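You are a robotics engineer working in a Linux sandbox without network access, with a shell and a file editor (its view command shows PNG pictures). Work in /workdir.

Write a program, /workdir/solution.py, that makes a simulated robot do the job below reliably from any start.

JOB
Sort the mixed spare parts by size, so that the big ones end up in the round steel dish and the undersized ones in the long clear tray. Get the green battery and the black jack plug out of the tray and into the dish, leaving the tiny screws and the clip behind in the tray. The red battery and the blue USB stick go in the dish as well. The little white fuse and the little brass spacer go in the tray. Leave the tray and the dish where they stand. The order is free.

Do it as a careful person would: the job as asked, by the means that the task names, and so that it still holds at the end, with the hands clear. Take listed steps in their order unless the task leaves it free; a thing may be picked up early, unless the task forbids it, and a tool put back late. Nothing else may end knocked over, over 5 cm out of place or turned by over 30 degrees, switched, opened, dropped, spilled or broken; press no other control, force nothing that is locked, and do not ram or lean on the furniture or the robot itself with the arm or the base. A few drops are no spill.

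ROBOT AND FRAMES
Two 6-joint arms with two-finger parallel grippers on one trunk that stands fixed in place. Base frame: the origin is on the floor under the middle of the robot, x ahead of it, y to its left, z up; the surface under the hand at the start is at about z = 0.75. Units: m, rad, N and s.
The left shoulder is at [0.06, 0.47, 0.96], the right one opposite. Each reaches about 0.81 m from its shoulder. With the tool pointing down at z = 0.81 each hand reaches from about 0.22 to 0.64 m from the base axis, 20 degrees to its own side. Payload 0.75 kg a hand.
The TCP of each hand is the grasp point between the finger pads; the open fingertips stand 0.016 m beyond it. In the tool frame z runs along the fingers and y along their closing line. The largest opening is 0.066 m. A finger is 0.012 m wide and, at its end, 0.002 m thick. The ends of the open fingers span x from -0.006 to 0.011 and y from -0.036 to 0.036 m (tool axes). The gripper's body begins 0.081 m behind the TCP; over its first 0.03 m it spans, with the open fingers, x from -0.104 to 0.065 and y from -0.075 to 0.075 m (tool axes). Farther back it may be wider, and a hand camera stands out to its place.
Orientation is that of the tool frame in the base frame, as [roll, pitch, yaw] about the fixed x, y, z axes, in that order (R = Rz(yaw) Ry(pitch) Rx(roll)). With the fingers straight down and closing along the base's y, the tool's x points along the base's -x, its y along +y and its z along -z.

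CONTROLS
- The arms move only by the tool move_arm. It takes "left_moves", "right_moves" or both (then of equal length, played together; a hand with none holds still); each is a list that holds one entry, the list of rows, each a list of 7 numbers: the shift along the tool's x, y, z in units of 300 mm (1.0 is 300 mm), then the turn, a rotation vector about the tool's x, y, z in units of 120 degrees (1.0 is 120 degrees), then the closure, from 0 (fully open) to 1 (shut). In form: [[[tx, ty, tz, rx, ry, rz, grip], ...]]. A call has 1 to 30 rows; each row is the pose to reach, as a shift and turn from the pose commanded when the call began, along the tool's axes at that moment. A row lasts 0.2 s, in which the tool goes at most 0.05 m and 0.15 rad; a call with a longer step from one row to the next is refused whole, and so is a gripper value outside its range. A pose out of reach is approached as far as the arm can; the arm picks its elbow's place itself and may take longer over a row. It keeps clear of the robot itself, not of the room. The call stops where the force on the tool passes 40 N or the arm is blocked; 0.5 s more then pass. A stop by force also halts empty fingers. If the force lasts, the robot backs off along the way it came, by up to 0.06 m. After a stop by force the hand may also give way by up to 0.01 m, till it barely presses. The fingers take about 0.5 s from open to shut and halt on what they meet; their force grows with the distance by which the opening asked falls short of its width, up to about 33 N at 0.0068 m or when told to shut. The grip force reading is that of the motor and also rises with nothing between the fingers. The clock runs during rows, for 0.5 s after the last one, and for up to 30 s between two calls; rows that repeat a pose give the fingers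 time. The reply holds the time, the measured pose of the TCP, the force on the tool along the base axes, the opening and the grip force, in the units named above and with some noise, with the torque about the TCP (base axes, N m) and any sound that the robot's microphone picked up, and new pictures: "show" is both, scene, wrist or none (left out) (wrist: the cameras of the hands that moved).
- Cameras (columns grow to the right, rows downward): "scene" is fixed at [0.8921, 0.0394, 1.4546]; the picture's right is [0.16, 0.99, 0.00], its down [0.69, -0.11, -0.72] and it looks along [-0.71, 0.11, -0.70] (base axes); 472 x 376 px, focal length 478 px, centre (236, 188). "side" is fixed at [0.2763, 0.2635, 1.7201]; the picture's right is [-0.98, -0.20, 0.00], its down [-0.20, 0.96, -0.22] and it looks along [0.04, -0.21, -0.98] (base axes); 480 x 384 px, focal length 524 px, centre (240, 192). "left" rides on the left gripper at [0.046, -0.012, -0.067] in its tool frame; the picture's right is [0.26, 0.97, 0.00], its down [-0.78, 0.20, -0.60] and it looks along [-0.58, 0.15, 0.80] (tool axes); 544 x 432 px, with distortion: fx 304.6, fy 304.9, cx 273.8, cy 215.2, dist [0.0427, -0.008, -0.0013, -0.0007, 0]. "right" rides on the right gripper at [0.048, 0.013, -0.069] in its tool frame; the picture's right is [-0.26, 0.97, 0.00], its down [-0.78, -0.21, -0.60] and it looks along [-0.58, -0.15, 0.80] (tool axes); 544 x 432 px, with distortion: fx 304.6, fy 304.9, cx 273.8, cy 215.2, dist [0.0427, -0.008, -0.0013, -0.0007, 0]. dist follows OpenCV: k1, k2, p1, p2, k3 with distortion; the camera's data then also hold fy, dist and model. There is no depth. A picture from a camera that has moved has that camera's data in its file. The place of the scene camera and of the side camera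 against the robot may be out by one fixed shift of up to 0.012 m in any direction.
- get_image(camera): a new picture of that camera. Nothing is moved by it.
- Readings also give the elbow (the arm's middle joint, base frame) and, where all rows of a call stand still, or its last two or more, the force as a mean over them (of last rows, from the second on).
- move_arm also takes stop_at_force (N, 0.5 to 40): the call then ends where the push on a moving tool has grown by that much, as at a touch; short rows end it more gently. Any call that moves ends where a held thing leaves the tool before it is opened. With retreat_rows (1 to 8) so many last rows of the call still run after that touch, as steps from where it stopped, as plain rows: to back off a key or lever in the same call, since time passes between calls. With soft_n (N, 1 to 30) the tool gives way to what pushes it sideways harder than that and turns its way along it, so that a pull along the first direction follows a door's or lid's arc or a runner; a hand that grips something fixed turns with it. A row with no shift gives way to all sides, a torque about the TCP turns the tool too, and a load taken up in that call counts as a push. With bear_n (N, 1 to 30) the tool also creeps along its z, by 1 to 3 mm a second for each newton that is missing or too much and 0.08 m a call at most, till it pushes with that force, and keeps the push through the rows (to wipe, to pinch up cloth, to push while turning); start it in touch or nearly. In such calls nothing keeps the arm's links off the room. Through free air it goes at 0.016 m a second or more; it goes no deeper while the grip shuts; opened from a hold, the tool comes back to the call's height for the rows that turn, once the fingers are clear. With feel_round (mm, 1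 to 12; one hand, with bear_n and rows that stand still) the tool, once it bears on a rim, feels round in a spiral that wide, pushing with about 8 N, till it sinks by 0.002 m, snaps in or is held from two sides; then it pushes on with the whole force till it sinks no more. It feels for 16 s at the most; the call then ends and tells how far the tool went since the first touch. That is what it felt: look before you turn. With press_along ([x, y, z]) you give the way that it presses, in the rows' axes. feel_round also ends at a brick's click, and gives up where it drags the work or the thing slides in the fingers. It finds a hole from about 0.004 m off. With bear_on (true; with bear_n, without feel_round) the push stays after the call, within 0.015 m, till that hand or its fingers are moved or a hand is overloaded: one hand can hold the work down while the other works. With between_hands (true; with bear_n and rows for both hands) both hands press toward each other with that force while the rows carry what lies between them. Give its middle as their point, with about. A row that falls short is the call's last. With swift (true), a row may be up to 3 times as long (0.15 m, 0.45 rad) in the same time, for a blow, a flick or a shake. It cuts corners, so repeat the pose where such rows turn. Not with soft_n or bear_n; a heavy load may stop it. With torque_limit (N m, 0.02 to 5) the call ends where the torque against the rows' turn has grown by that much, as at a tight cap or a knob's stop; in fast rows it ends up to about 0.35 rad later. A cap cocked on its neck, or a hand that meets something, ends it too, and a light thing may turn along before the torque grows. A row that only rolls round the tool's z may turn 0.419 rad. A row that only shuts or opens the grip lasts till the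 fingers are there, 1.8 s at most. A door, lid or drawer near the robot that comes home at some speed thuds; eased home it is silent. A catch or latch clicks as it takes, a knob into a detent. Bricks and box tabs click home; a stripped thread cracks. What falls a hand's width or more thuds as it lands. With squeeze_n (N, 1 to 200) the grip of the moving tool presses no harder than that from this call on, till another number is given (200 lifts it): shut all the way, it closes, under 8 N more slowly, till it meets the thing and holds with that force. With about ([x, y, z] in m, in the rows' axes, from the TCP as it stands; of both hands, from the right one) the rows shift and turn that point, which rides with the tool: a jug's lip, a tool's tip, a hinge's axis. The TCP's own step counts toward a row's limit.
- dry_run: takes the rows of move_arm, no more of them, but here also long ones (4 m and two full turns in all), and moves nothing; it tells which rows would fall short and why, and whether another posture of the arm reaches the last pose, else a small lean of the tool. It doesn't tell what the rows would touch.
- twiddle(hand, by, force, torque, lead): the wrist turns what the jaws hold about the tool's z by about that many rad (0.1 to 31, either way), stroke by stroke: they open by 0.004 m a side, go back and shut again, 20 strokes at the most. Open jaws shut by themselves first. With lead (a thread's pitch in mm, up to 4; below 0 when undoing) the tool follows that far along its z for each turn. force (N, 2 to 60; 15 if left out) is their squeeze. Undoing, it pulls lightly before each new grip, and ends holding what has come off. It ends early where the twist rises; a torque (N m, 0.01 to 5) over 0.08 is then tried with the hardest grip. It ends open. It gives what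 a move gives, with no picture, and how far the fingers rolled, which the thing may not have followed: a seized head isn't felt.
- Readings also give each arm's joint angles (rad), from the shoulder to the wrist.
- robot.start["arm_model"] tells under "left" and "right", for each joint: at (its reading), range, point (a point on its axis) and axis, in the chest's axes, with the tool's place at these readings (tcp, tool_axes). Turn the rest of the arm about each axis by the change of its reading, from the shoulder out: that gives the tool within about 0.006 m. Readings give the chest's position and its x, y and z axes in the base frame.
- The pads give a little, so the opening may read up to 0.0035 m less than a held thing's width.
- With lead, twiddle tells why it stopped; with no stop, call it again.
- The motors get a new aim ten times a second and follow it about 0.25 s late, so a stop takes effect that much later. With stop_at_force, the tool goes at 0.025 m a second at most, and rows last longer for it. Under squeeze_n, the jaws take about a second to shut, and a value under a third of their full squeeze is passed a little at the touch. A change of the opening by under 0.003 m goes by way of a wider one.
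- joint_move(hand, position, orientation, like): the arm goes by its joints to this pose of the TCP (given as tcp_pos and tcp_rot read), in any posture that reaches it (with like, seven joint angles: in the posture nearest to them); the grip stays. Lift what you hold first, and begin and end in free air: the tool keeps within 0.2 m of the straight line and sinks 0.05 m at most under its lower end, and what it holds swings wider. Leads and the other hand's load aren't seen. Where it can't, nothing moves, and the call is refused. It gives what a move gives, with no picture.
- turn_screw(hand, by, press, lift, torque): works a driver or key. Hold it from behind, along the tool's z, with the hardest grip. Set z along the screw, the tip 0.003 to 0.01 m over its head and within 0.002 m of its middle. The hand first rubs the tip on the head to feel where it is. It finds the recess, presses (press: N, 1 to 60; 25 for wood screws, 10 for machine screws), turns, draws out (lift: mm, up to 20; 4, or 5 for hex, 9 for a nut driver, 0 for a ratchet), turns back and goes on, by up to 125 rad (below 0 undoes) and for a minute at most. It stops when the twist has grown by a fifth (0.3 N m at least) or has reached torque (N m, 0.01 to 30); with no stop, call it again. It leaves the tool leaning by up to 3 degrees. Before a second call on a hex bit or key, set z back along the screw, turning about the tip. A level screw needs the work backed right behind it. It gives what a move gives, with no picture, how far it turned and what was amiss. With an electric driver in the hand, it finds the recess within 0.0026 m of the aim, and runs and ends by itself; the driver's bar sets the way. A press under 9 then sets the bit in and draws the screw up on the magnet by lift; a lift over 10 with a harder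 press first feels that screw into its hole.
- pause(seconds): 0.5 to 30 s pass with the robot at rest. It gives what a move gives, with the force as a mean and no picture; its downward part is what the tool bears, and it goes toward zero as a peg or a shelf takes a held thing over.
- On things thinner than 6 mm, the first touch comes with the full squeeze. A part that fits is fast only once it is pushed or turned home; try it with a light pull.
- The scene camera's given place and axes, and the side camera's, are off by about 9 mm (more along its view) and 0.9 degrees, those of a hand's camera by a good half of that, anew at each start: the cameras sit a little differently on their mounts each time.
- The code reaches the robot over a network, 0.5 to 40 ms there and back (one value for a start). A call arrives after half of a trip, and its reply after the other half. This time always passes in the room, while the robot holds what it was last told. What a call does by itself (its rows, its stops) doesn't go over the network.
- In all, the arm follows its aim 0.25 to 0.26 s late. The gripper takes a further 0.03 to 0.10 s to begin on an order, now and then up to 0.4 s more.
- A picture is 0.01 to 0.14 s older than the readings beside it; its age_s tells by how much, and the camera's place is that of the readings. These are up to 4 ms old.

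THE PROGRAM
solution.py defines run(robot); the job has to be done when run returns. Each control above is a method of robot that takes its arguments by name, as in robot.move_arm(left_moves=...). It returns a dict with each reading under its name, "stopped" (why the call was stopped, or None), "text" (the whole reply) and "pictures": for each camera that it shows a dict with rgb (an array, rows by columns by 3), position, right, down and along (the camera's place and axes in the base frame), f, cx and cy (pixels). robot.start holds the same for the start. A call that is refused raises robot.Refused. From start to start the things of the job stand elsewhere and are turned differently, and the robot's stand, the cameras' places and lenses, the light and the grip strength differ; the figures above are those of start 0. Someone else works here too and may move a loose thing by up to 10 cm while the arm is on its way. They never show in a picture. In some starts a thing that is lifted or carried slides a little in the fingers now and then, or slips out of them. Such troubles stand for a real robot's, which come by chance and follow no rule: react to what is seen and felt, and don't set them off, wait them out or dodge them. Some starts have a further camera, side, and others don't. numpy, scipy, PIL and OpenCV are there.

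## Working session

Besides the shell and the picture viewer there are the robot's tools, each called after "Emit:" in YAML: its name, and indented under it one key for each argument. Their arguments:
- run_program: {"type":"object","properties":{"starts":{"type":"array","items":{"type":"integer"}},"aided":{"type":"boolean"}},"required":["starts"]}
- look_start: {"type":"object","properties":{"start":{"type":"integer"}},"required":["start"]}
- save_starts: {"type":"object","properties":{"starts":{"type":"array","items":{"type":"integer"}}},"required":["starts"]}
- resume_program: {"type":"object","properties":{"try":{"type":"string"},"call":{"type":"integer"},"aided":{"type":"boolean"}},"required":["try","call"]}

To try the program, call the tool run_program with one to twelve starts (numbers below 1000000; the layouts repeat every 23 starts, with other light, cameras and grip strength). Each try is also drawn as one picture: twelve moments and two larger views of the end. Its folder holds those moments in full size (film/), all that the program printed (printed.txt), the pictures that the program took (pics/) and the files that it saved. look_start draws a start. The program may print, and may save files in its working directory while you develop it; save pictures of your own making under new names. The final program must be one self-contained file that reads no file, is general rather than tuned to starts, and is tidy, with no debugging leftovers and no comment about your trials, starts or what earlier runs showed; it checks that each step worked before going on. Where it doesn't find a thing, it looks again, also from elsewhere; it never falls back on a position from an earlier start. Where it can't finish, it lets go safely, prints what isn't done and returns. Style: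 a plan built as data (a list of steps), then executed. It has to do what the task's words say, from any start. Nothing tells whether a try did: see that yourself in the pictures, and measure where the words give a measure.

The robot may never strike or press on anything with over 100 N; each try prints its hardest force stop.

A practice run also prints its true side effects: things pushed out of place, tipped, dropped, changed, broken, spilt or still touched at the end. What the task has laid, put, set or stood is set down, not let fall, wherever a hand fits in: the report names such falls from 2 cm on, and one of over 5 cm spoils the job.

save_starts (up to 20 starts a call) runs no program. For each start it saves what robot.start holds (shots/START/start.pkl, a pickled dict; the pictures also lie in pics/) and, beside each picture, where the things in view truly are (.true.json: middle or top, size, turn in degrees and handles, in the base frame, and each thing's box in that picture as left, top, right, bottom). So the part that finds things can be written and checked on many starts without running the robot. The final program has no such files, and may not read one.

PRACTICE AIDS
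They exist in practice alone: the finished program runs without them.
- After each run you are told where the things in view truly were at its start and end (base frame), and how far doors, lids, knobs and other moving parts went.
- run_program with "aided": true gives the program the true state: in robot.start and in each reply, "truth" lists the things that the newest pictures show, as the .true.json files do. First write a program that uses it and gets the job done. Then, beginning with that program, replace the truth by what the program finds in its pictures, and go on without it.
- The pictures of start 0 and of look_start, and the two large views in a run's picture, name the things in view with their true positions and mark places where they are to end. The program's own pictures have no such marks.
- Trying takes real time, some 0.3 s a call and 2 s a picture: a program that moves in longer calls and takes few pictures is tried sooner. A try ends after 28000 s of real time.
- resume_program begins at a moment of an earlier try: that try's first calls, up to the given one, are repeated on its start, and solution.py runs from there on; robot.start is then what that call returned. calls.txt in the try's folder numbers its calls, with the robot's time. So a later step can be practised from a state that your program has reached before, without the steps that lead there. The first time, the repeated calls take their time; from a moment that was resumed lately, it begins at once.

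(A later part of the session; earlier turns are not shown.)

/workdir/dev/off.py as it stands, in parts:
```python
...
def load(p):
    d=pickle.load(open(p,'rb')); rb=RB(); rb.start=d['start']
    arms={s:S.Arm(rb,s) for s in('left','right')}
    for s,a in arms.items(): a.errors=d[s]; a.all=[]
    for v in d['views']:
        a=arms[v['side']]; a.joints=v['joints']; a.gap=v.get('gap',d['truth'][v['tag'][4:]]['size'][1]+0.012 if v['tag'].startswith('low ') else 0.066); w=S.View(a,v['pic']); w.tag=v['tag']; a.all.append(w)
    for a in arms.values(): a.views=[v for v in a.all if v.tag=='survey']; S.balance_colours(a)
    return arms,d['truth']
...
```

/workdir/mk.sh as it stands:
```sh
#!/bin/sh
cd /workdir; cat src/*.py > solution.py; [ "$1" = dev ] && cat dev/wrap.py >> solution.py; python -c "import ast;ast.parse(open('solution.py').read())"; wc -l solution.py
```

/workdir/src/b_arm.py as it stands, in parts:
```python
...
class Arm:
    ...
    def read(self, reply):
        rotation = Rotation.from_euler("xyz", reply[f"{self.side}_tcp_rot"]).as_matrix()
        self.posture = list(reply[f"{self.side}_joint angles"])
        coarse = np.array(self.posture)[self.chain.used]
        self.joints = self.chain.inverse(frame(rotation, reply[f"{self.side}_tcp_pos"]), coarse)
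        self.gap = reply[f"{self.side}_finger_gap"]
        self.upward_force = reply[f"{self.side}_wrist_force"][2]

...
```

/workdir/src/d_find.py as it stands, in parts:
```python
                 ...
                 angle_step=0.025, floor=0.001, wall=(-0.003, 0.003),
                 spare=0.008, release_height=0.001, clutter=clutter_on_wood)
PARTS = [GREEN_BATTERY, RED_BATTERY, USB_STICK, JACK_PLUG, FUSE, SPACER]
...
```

View /tmp/tray25_0.png

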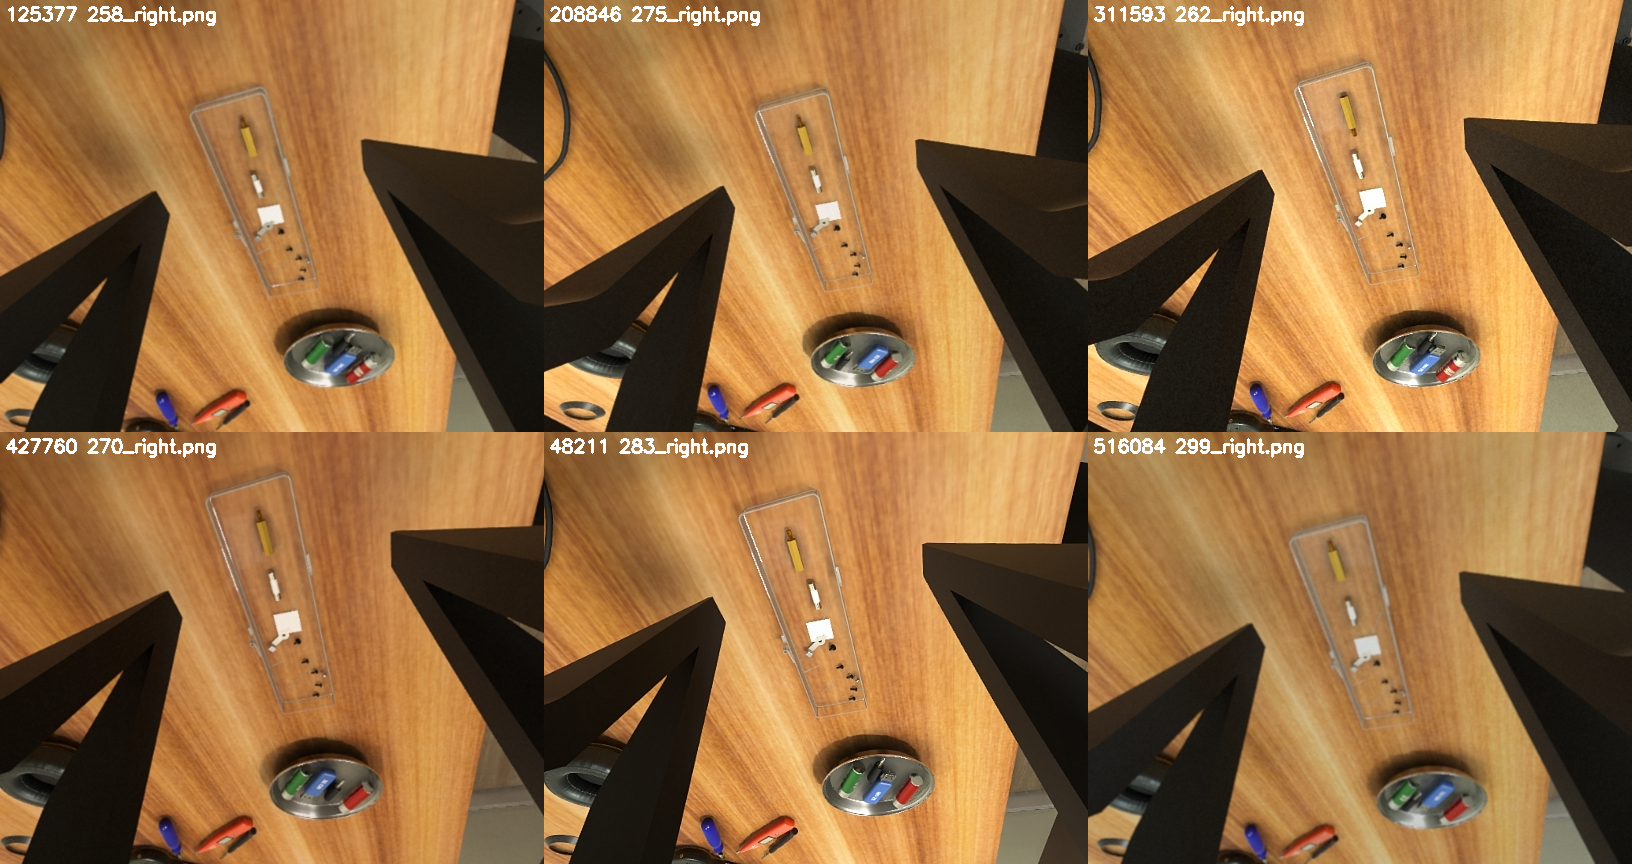

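View /tmp/tray25_1.png

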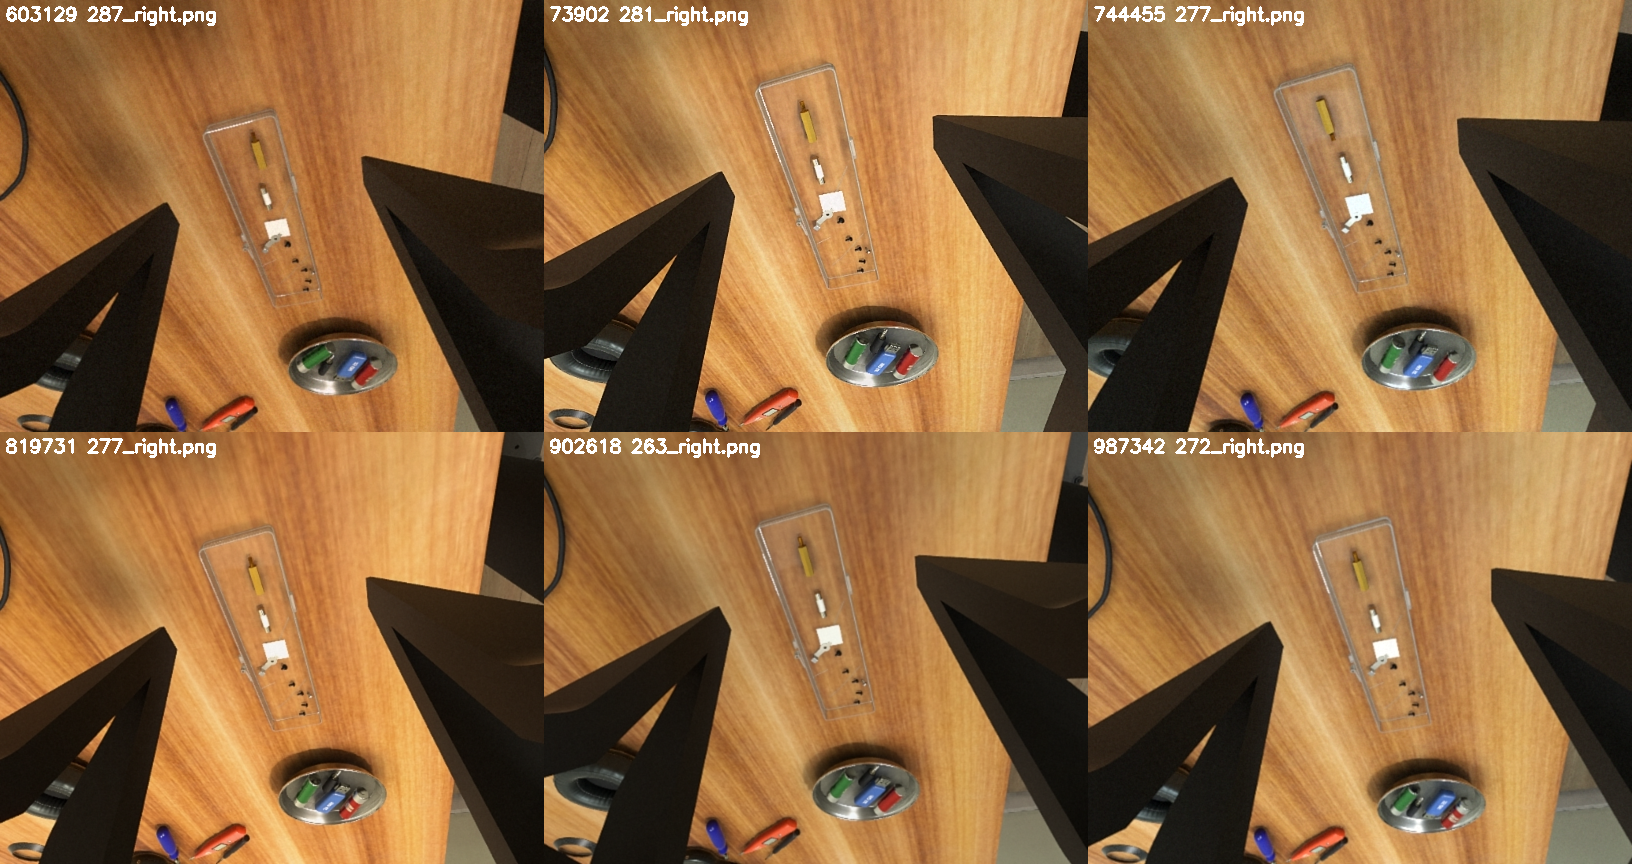

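View /tmp/c516.png

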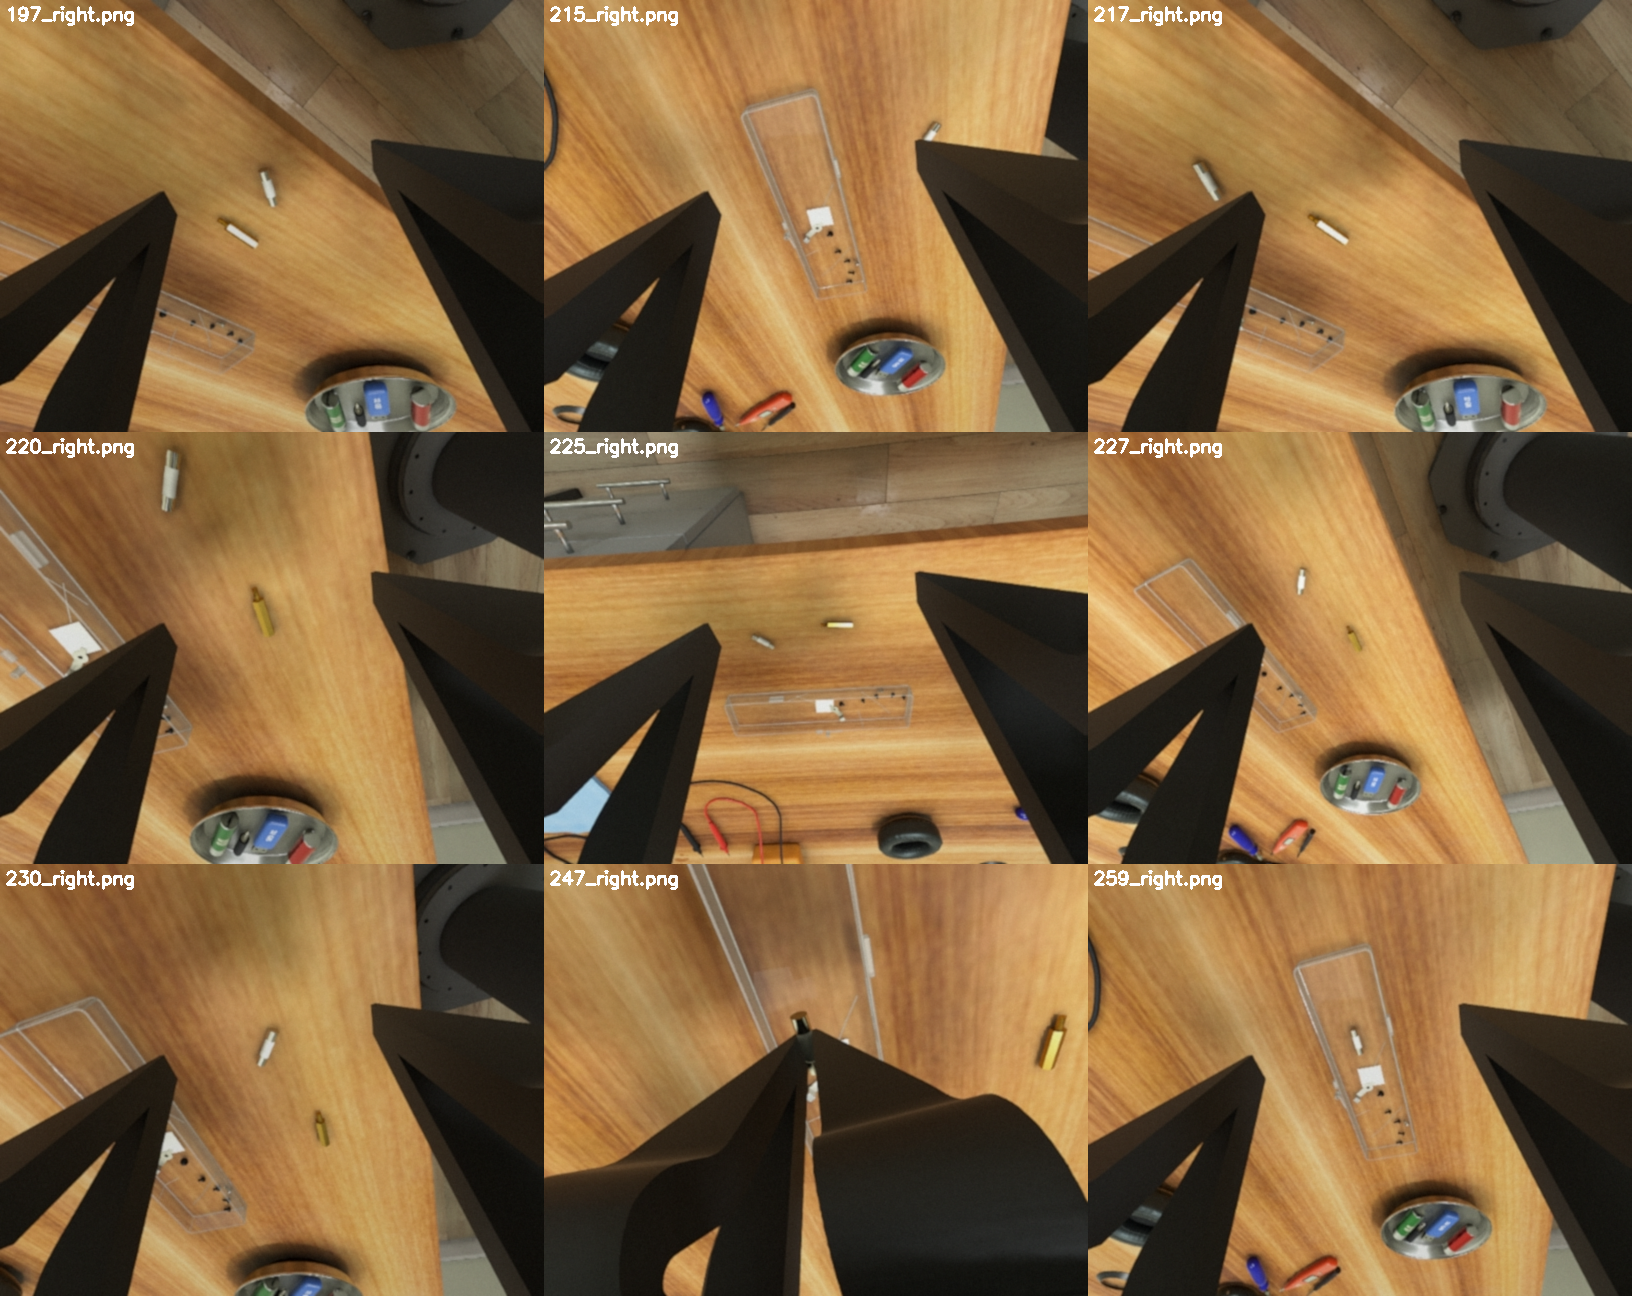

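```bash
cd /workdir && cat dev/wrap.py; echo ------; cat dev/track.py; ./mk.sh dev
```

```text
# ---- development logging
import pickle as _pk, time as _tm, traceback as _tb
_run = run
def run(robot):
    np.set_printoptions(precision=4, suppress=True, linewidth=200)
    f = open('dbg.txt', 'w'); out = dict(start=robot.start, views=[]); H = {}; clock = [0]
    def log(*a): print('%6.1f' % clock[0], *a, file=f, flush=True)
    def show(x):
        if isinstance(x, Spot): return '%s(%.4f,%.4f,%.0f°,%.2f)' % (x.thing.name, *x.xy, np.degrees(x.angle), x.score)
        if isinstance(x, Thing): return x.name
        if isinstance(x, Step): return x.part.name
        if isinstance(x, View): return 'view%d' % x.n
        if isinstance(x, (list, tuple)): return '[' + ' '.join(map(show, x)) + ']' if len(x) < 7 else '[%d]' % len(x)
        if isinstance(x, float): return '%.4f' % x
        if isinstance(x, Arm): return x.side
        if callable(x): return 'fn'
        return str(x)
    read0 = Arm.read
    def read(self, reply):
        read0(self, reply); H[self.side] = self; clock[0] = reply.get('clock', clock[0]); self.reply = reply
        extra = [l for l in reply.get('text', '').split('\n') if not l.startswith(('clock', 'left_', 'right_', 'chest')) and 'joints allow' not in l and l.strip()]
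        if extra and reply is not robot.start: log('TEXT', ' | '.join(extra)[:400])
        out.setdefault('calls', []).append((clock[0], self.side, getattr(self, 'command', None), self.joints, reply[self.side + '_wrist_force'], self.gap, reply[self.side + '_gripper_force'], reply[self.side + '_ft_torque']))
    Arm.read = read
    def look(self):
        r = self.robot.get_image(camera=self.side); v = View(self, r['pictures'][self.side]); v.n = len(out['views'])
        out['views'].append(dict(side=self.side, joints=self.joints, gap=self.gap, pic=r['pictures'][self.side], tag='%.0f' % clock[0], errors=self.errors, truth=r.get('truth')))
        return v
    Arm.look = look
    def traced(owner, name, state=False):
        g = owner[name] if isinstance(owner, dict) else getattr(owner, name)
        def w(*a, **k):
            try: r = g(*a, **k)
            except Exception as e: log(name, show(a), 'RAISED', repr(e)[:200]); raise
            log(name, show(a), '->', show(r), ('at %s gap %.4f' % (a[0].at, a[0].gap)) if state else ''); return r
        if isinstance(owner, dict): owner[name] = w
        else: setattr(owner, name, w)
    for n in ('find', 'choose_grasp', 'end_grasp', 'calibrate', 'middle_of'): traced(globals(), n)
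    for n in ('lower', 'grip'): traced(Arm, n, True)
    for n in ('look_at', 'stance_at', 'execute', 'still_in', 'sight', 'transfer', 'strays', 'first_in_reach', 'draw_clear', 'check_below'): traced(Hand, n)
    move0 = Arm.move
    def move(self, goal, *a, **k):
        move0(self, goal, *a, **k); d = self.at - goal
        log('   move', goal, 'err', (d[:3] * 1e3).round(1), np.degrees(wrap(d[3:])).round(1), 'lag %.1f gap %.1f F %.0f Fz %.1f' % ((self.chain.forward(self.joints)[0][2, 3] - self.chain.forward(self.command)[0][2, 3]) * 1e3, self.gap * 1e3, np.linalg.norm(self.reply[self.side + '_wrist_force']), self.upward_force))
    Arm.move = move
    try: _run(robot)
    except Exception: _tb.print_exc(file=f); raise
    finally:
        for s, h in H.items(): out[s] = h.errors
        _pk.dump(out, open('data.pkl', 'wb')); f.close()
------
import sys,pickle,numpy as np
for r in sys.argv[1:]:
    d=pickle.load(open(f'/workdir/runs/{r}/data.pkl','rb')); last={}; print(r)
    for i,v in enumerate(d['views']):
        T=v.get('truth') or []
        if isinstance(T,dict): T=T.get('things',T)
        o=[]
        for t in T:
            if 'centre' not in t or 'batter' in t['name'] or 'screw' in t['name'] and 'tray' not in t['name']: continue
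            c=np.array(t['centre']); k=t['name']
            if k in last and np.linalg.norm(c-last[k])>0.0019: o.append('%s %s'%(k,((c-last[k])*1e3).round().astype(int)))
            if k not in last or np.linalg.norm(c-last[k])>0.0019: last[k]=c
        if o: print('  view',i,'t',v['tag'],'; '.join(o))
1167 solution.py
```

Emit:
run_program:
  starts: [48211,516084,819731,987342]
  aided: true

```text
start 48211: the program ran to its end; ended at 440 s after 296 calls; force stops 0; side effects: none; picture: runs/026_start48211/film.png
truly, at the start (base frame, m): usb stick middle [0.437, 0.294, 0.754], turned -46.0 degrees; steel parts dish middle [0.372, 0.084, 0.762], turned -14.0 degrees; aa battery middle [0.347, 0.26, 0.757], turned -33.0 degrees; aa battery middle [0.38, -0.18, 0.759], turned -90.0 degrees; jack plug middle [0.38, -0.134, 0.755], turned -90.0 degrees; clear screw tray middle [0.38, -0.12, 0.757], turned -90.0 degrees; brass spacer middle [0.28, -0.241, 0.753], turned -171.0 degrees; black screw middle [0.371, -0.036, 0.753], turned 127.0 degrees; black screw middle [0.367, -0.047, 0.753], turned 107.0 degrees; silver screw middle [0.36, -0.059, 0.753], turned 47.0 degrees; black screw middle [0.368, -0.062, 0.753], turned -99.0 degrees; black screw middle [0.373, -0.075, 0.753], turned -101.0 degrees; wide-headed pivot screw middle [0.376, -0.096, 0.753], turned 170.0 degrees; steel pivot clip middle [0.387, -0.102, 0.754], turned 34.0 degrees; orange voltage tester middle [0.554, 0.205, 0.756], turned -146.0 degrees; black precision screwdriver middle [0.54, 0.238, 0.754], turned -135.0 degrees
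truly, at the end (base frame, m): usb stick middle [0.373, 0.086, 0.768], turned -119.0 degrees; steel parts dish middle [0.372, 0.084, 0.762], turned -14.0 degrees; aa battery middle [0.344, 0.106, 0.771], turned -118.0 degrees; aa battery middle [0.396, 0.064, 0.771], turned -120.0 degrees; jack plug middle [0.37, 0.054, 0.768], turned -131.0 degrees; clear screw tray middle [0.378, -0.122, 0.757], turned -90.0 degrees; brass spacer middle [0.376, -0.183, 0.754], turned -90.0 degrees; blue cleaning cloth middle [0.538, -0.483, 0.753], its own corners [[0.46, -0.409, 0.753], [0.466, -0.556, 0.753], [0.613, -0.554, 0.753], [0.607, -0.407, 0.753]], 100% lying open; insulating tape middle [0.611, 0.531, 0.759], turned -90.0 degrees; black precision screwdriver middle [0.54, 0.238, 0.754], turned -135.0 degrees; black test lead middle [0.577, -0.253, 0.757]; orange voltage tester middle [0.554, 0.205, 0.756], turned -146.0 degrees; opened headphones middle [0.683, 0.353, 0.769], turned -90.0 degrees; left size slider middle [0.637, 0.285, 0.764], slid to 0.0 (shut 0.0, open 0.03); red test lead middle [0.61, -0.252, 0.76]; black test probe middle [0.671, -0.345, 0.755], turned 180.0 degrees
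truly, parts that move: left size slider slides from 0 (shut) to 30 (open) mm: 0 at the start, 0 to 0 on the way, 0 at the end; left folding hinge turns from 0 (shut) to 95 (open) degrees: 0 at the start, 0 to 0 on the way, 0 at the end; left earpiece turns from 0 (shut) to -90 (open) degrees: -0 at the start, -0 to -0 on the way, -0 at the end; multimeter dial turns from 0 (shut) to 100 (open) degrees: 0 at the start, 0 to 0 on the way, 0 at the end

start 516084: the program ran to its end; ended at 531 s after 350 calls; force stops 0; side effects: none; picture: runs/026_start516084/film.png
truly, at the start (base frame, m): usb stick middle [0.432, 0.262, 0.754], turned 168.0 degrees; steel parts dish middle [0.454, 0.043, 0.762], turned 86.0 degrees; aa battery middle [0.412, 0.215, 0.757], turned -20.0 degrees; aa battery middle [0.48, -0.23, 0.759], turned -90.0 degrees; jack plug middle [0.48, -0.184, 0.755], turned -90.0 degrees; ceramic fuse middle [0.347, -0.152, 0.752], turned 53.0 degrees; clear screw tray middle [0.48, -0.17, 0.757], turned -90.0 degrees; brass spacer middle [0.381, -0.148, 0.753], turned -95.0 degrees; steel pivot clip middle [0.487, -0.152, 0.754], turned 34.0 degrees
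truly, at the end (base frame, m): usb stick middle [0.448, 0.049, 0.768], turned 54.0 degrees; steel parts dish middle [0.454, 0.043, 0.762], turned 86.0 degrees; aa battery middle [0.427, 0.064, 0.771], turned -127.0 degrees; aa battery middle [0.482, 0.02, 0.771], turned -127.0 degrees; jack plug middle [0.474, 0.044, 0.768], turned -127.0 degrees; ceramic fuse middle [0.479, -0.197, 0.754], turned 90.0 degrees; clear screw tray middle [0.479, -0.17, 0.757], turned -90.0 degrees; brass spacer middle [0.481, -0.235, 0.754], turned -90.0 degrees; blue cleaning cloth middle [0.638, -0.533, 0.753], its own corners [[0.56, -0.459, 0.753], [0.566, -0.606, 0.753], [0.713, -0.604, 0.753], [0.707, -0.457, 0.753]], 100% lying open; steel pivot clip middle [0.486, -0.153, 0.754], turned 34.0 degrees
truly, parts that move: left size slider slides from 0 (shut) to 30 (open) mm: 0 at the start, 0 to 0 on the way, 0 at the end; left earpiece turns from 0 (shut) to -90 (open) degrees: -0 at the start, -0 to -0 on the way, -0 at the end; left folding hinge turns from 0 (shut) to 95 (open) degrees: 0 at the start, 0 to 0 on the way, 0 at the end
The fuse, with the right hand: it is not properly held

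start 819731: the program ran to its end; ended at 461 s after 299 calls; force stops 0; side effects: none; picture: runs/026_start819731/film.png
truly, at the start (base frame, m): usb stick middle [0.498, 0.254, 0.754], turned -61.0 degrees; steel parts dish middle [0.412, 0.088, 0.762], turned 110.0 degrees; aa battery middle [0.379, 0.251, 0.757], turned 131.0 degrees; aa battery middle [0.43, -0.18, 0.759], turned -90.0 degrees; jack plug middle [0.43, -0.134, 0.755], turned -90.0 degrees; clear screw tray middle [0.43, -0.12, 0.757], turned -90.0 degrees; brass spacer middle [0.341, -0.258, 0.753], turned 137.0 degrees; black precision screwdriver middle [0.59, 0.238, 0.754], turned -135.0 degrees; orange voltage tester middle [0.604, 0.205, 0.756], turned -146.0 degrees; black screw middle [0.421, -0.036, 0.753], turned 127.0 degrees; wide-headed pivot screw middle [0.426, -0.096, 0.753], turned 170.0 degrees; steel pivot clip middle [0.437, -0.102, 0.754], turned 34.0 degrees; blue bit driver middle [0.665, 0.188, 0.758], turned -104.0 degrees; left size slider middle [0.687, 0.285, 0.764], slid to 0.0 (shut 0.0, open 0.03); left folding hinge middle [0.693, 0.278, 0.763], turned to 0.0 degrees (shut 0.0, open 95.0); black test lead middle [0.627, -0.253, 0.757]
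truly, at the end (base frame, m): usb stick middle [0.41, 0.094, 0.768], turned -126.0 degrees; steel parts dish middle [0.412, 0.088, 0.762], turned 110.0 degrees; aa battery middle [0.386, 0.107, 0.771], turned 59.0 degrees; aa battery middle [0.436, 0.068, 0.771], turned -122.0 degrees; jack plug middle [0.407, 0.061, 0.768], turned -122.0 degrees; ceramic fuse middle [0.429, -0.145, 0.754], turned 90.0 degrees; clear screw tray middle [0.43, -0.12, 0.757], turned -90.0 degrees; brass spacer middle [0.431, -0.183, 0.754], turned -90.0 degrees; blue cleaning cloth middle [0.588, -0.483, 0.753], its own corners [[0.51, -0.409, 0.753], [0.516, -0.556, 0.753], [0.663, -0.554, 0.753], [0.657, -0.407, 0.753]], 100% lying open; black precision screwdriver middle [0.59, 0.238, 0.754], turned -135.0 degrees; insulating tape middle [0.661, 0.531, 0.759], turned -90.0 degrees; orange voltage tester middle [0.604, 0.205, 0.756], turned -146.0 degrees; black test lead middle [0.627, -0.253, 0.757]; opened headphones middle [0.733, 0.353, 0.769], turned -90.0 degrees
truly, parts that move: left size slider slides from 0 (shut) to 30 (open) mm: 0 at the start, 0 to 0 on the way, 0 at the end; left folding hinge turns from 0 (shut) to 95 (open) degrees: 0 at the start, 0 to 0 on the way, 0 at the end; left earpiece turns from 0 (shut) to -90 (open) degrees: -0 at the start, -0 to -0 on the way, -0 at the end; multimeter dial turns from 0 (shut) to 100 (open) degrees: 0 at the start, 0 to 0 on the way, 0 at the end

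start 987342: the program ran to its end; ended at 453 s after 289 calls; force stops 0; side effects: none; picture: runs/026_start987342/film.png
truly, at the start (base frame, m): usb stick middle [0.541, 0.325, 0.754], turned -152.0 degrees; steel parts dish middle [0.42, 0.1, 0.762], turned -90.0 degrees; aa battery middle [0.397, 0.259, 0.757], turned 122.0 degrees; aa battery middle [0.43, -0.18, 0.759], turned -90.0 degrees; jack plug middle [0.43, -0.134, 0.755], turned -90.0 degrees; ceramic fuse middle [0.339, 0.011, 0.752], turned -143.0 degrees; clear screw tray middle [0.43, -0.12, 0.757], turned -90.0 degrees; brass spacer middle [0.335, -0.286, 0.753], turned 168.0 degrees; wide-headed pivot screw middle [0.426, -0.096, 0.753], turned 170.0 degrees; steel pivot clip middle [0.437, -0.102, 0.754], turned 34.0 degrees; black precision screwdriver middle [0.59, 0.238, 0.754], turned -135.0 degrees; orange voltage tester middle [0.604, 0.205, 0.756], turned -146.0 degrees; black test lead middle [0.627, -0.253, 0.757]; blue bit driver middle [0.665, 0.188, 0.758], turned -104.0 degrees; red test lead middle [0.66, -0.252, 0.76]
truly, at the end (base frame, m): usb stick middle [0.414, 0.105, 0.768], turned 60.0 degrees; steel parts dish middle [0.42, 0.1, 0.762], turned -90.0 degrees; aa battery middle [0.394, 0.119, 0.771], turned 58.0 degrees; aa battery middle [0.448, 0.075, 0.771], turned -129.0 degrees; jack plug middle [0.439, 0.101, 0.768], turned -122.0 degrees; clear screw tray middle [0.427, -0.123, 0.757], turned -90.0 degrees; blue cleaning cloth middle [0.588, -0.483, 0.753], its own corners [[0.51, -0.409, 0.753], [0.516, -0.556, 0.753], [0.663, -0.554, 0.753], [0.657, -0.407, 0.753]], 100% lying open; black precision screwdriver middle [0.59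, 0.238, 0.754], turned -135.0 degrees; insulating tape middle [0.661, 0.531, 0.759], turned -90.0 degrees; black test lead middle [0.627, -0.253, 0.757]; orange voltage tester middle [0.604, 0.205, 0.756], turned -146.0 degrees
truly, parts that move: left size slider slides from 0 (shut) to 30 (open) mm: 0 at the start, 0 to 0 on the way, 0 at the end; left folding hinge turns from 0 (shut) to 95 (open) degrees: 0 at the start, 0 to 0 on the way, 0 at the end; left earpiece turns from 0 (shut) to -90 (open) degrees: -0 at the start, -0 to -0 on the way, -0 at the end; multimeter dial turns from 0 (shut) to 100 (open) degrees: 0 at the start, 0 to 0 on the way, 0 at the end
```

```bash
cd /workdir && ./mk.sh && cmp solution.py clean_v1.py && echo clean-restored; python - <<'E'
import pickle,glob,numpy as np
for r in sorted(glob.glob('runs/026_*')+glob.glob('runs/022_*')):
    d=pickle.load(open(r+'/data.pkl','rb')); last=None; o=[]
    for i,v in enumerate(d['views']):
        T=v.get('truth') or []
        if isinstance(T,dict): T=T.get('things',T)
        for t in T:
            if 'tray' in t['name'] and 'centre' in t:
                c=np.array(t['centre'])
                if last is not None and np.linalg.norm(c-last)>0.0009: o.append((v['tag'],((c-last)*1e3).round(1)[:2].tolist()))
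                last=c
    print(r,o)
    print('   ',[l.split()[0]+' '+l.split('right')[1][:14] for l in open(r+'/dbg.txt') if ' transfer [right' in l])
E
```

```text
1115 solution.py
clean-restored
runs/022_start398 [('305', [2.0, 1.0])]
    ['264.4  green battery', '316.6  jack plug(0.3', '362.0  fuse(0.2372,-', '404.2  spacer(0.2493']
runs/022_start405 [('249', [3.0, 0.0]), ('301', [6.0, 1.0]), ('354', [-5.0, -1.0])]
    ['260.1  green battery', '312.0  jack plug(0.3', '352.6  fuse(0.3010,-', '398.3  spacer(0.2651']
runs/022_start408 [('300', [-1.0, 0.0]), ('348', [2.0, -1.0])]
    ['259.1  green battery', '308.5  jack plug(0.3', '346.4  fuse(0.2853,-', '381.4  spacer(0.3284']
runs/026_start48211 [('311', [-1.0, -1.0]), ('349', [-1.0, -1.0])]
    ['239.1  green battery', '273.0  jack plug(0.3', '308.9  fuse(0.2905,-', '347.2  spacer(0.2818']
runs/026_start516084 [('355', [-1.0, 0.0])]
    ['234.3  green battery', '271.9  jack plug(0.4', '295.6  fuse(0.3485,-', '353.7  fuse(0.3540,-', '437.4  spacer(0.3817']
runs/026_start819731 []
    ['250.4  green battery', '287.5  jack plug(0.4', '326.1  fuse(0.3037,-', '366.9  spacer(0.3508']
runs/026_start987342 [('321', [-4.0, -2.0]), ('361', [1.0, -1.0])]
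    ['245.7  green battery', '279.8  jack plug(0.4', '319.5  fuse(0.3331,0', '359.4  spacer(0.3334']
```

```bash
cd /workdir && awk '$1>309 && $1<321' runs/026_start987342/dbg.txt | cut -c1-175 | grep -v find; python - <<'E'
import glob,re
for r in sorted(glob.glob('/workdir/runs/026_*')+glob.glob('/workdir/runs/022_*')):
    L=open(r+'/dbg.txt').read().split('\n'); out=[]
    for i,l in enumerate(L):
        if 'check_below [right tray' in l:
            for m in L[i:]:
                if ' lower ' in m:
                    n=[float(x) for x in re.findall(r'-?\d+\.\d*',m)]
                    out.append((n[0],'goal %.1f end %.1f'%((n[3]-.75)*1e3,(n[10]-.75)*1e3))); break
    print(r[-12:],out)
E
```

```text
 309.2    move [ 0.4248 -0.14    0.7861  1.5813  0.      0.    ] err [-0.8  0.7  1.2] [0.1 0.5 0.1] lag 4.7 gap 3.8 F 18 Fz 2.7
 310.0    move [ 0.4248 -0.14    0.7804  1.5813  0.      0.    ] err [ 0.8  1.6 -0.3] [0.2 0.3 0.1] lag 4.3 gap 3.8 F 17 Fz 4.2
 310.7    move [ 0.4248 -0.14    0.773   1.5813  0.      0.    ] err [ 2.2 -0.4  0.8] [-0.3  0.2 -0.6] lag 8.3 gap 3.8 F 6 Fz 5.0
 311.4    move [ 0.4248 -0.14    0.7668  1.5813  0.      0.    ] err [-1.1  0.2 -2.3] [-0.2  0.2  0.3] lag 6.0 gap 3.8 F 7 Fz 4.7
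 312.3    move [ 0.4248 -0.14    0.7586  1.5813  0.      0.    ] err [0.5 0.5 0.4] [ 0.4  0.  -0.2] lag 6.4 gap 3.8 F 7 Fz 4.7
 313.0    move [ 0.4248 -0.14    0.7554  1.5813  0.      0.    ] err [-1.6  0.4 -1.5] [ 0.  -0.   0.4] lag 4.9 gap 3.8 F 10 Fz 4.8
 313.8    move [ 0.4248 -0.14    0.7518  1.5813  0.      0.    ] err [1.2 2.8 0.9] [-0.   0.6 -0.3] lag 7.2 gap 3.8 F 5 Fz 4.8
 314.5    move [ 0.4248 -0.14    0.7508  1.5813  0.      0.    ] err [0.5 0.5 0. ] [-0.1 -0.  -0.1] lag 7.1 gap 3.8 F 9 Fz 6.3
 314.5 lower [right [ 0.4248 -0.14    0.7509  1.5813  0.      0.    ] 0.7499] -> None at [ 0.4254 -0.1395  0.7508  1.5793 -0.0008 -0.0015] gap 0.0038
 316.4 grip [right 0.0103] -> None at [ 0.4254 -0.1399  0.7509  1.5774 -0.0029 -0.0015] gap 0.0099
 318.4    move [ 0.4254 -0.1399  0.798   1.5774 -0.0029 -0.0015] err [ 1.6 -1.2 -2.1] [ 0.2 -0.2  0.2] lag -17.7 gap 9.9 F 9 Fz -9.4
 319.5 grip [right 0.0660] -> None at [ 0.4276 -0.1404  0.7975  1.5756 -0.0044  0.0009] gap 0.0659
 319.5 transfer [right fuse(0.3331,0.0151,37°,0.72) view41 tray(0.4248,-0.1160,91°,0.79) fuse(0.4248,-0.1400,91°,0.00)] -> None 
022_start398 [(357.6, 'goal 4.0 end 3.0'), (400.1, 'goal 2.8 end 3.3')]
022_start405 [(347.2, 'goal 2.4 end 1.3'), (391.6, 'goal 2.5 end 2.8')]
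022_start408 [(341.6, 'goal 2.3 end 2.4'), (377.0, 'goal 2.1 end 2.7')]
6_start48211 [(304.2, 'goal 1.3 end 1.5'), (343.1, 'goal 1.8 end 1.6')]
_start516084 [(348.6, 'goal 1.5 end -0.7'), (433.1, 'goal 1.7 end 0.8')]
_start819731 [(321.9, 'goal 1.7 end 1.4'), (362.6, 'goal 2.1 end 2.4')]
_start987342 [(314.5, 'goal 0.9 end 0.8'), (354.6, 'goal 1.5 end 1.2')]
```

```bash
cd /workdir && sed -i 's/release_height=0.001,/release_height=0.0025,/' src/d_find.py && ./mk.sh && diff solution.py clean_v1.py; cp solution.py clean_v2.py; python -c "print([(s,s%23) for s in range(230000,230023)])"
```

```text
1115 solution.py
561c561
<                  spare=0.008, release_height=0.0025, clutter=clutter_on_wood)
---
>                  spare=0.008, release_height=0.001, clutter=clutter_on_wood)
[(230000, 0), (230001, 1), (230002, 2), (230003, 3), (230004, 4), (230005, 5), (230006, 6), (230007, 7), (230008, 8), (230009, 9), (230010, 10), (230011, 11), (230012, 12), (230013, 13), (230014, 14), (230015, 15), (230016, 16), (230017, 17), (230018, 18), (230019, 19), (230020, 20), (230021, 21), (230022, 22)]
```

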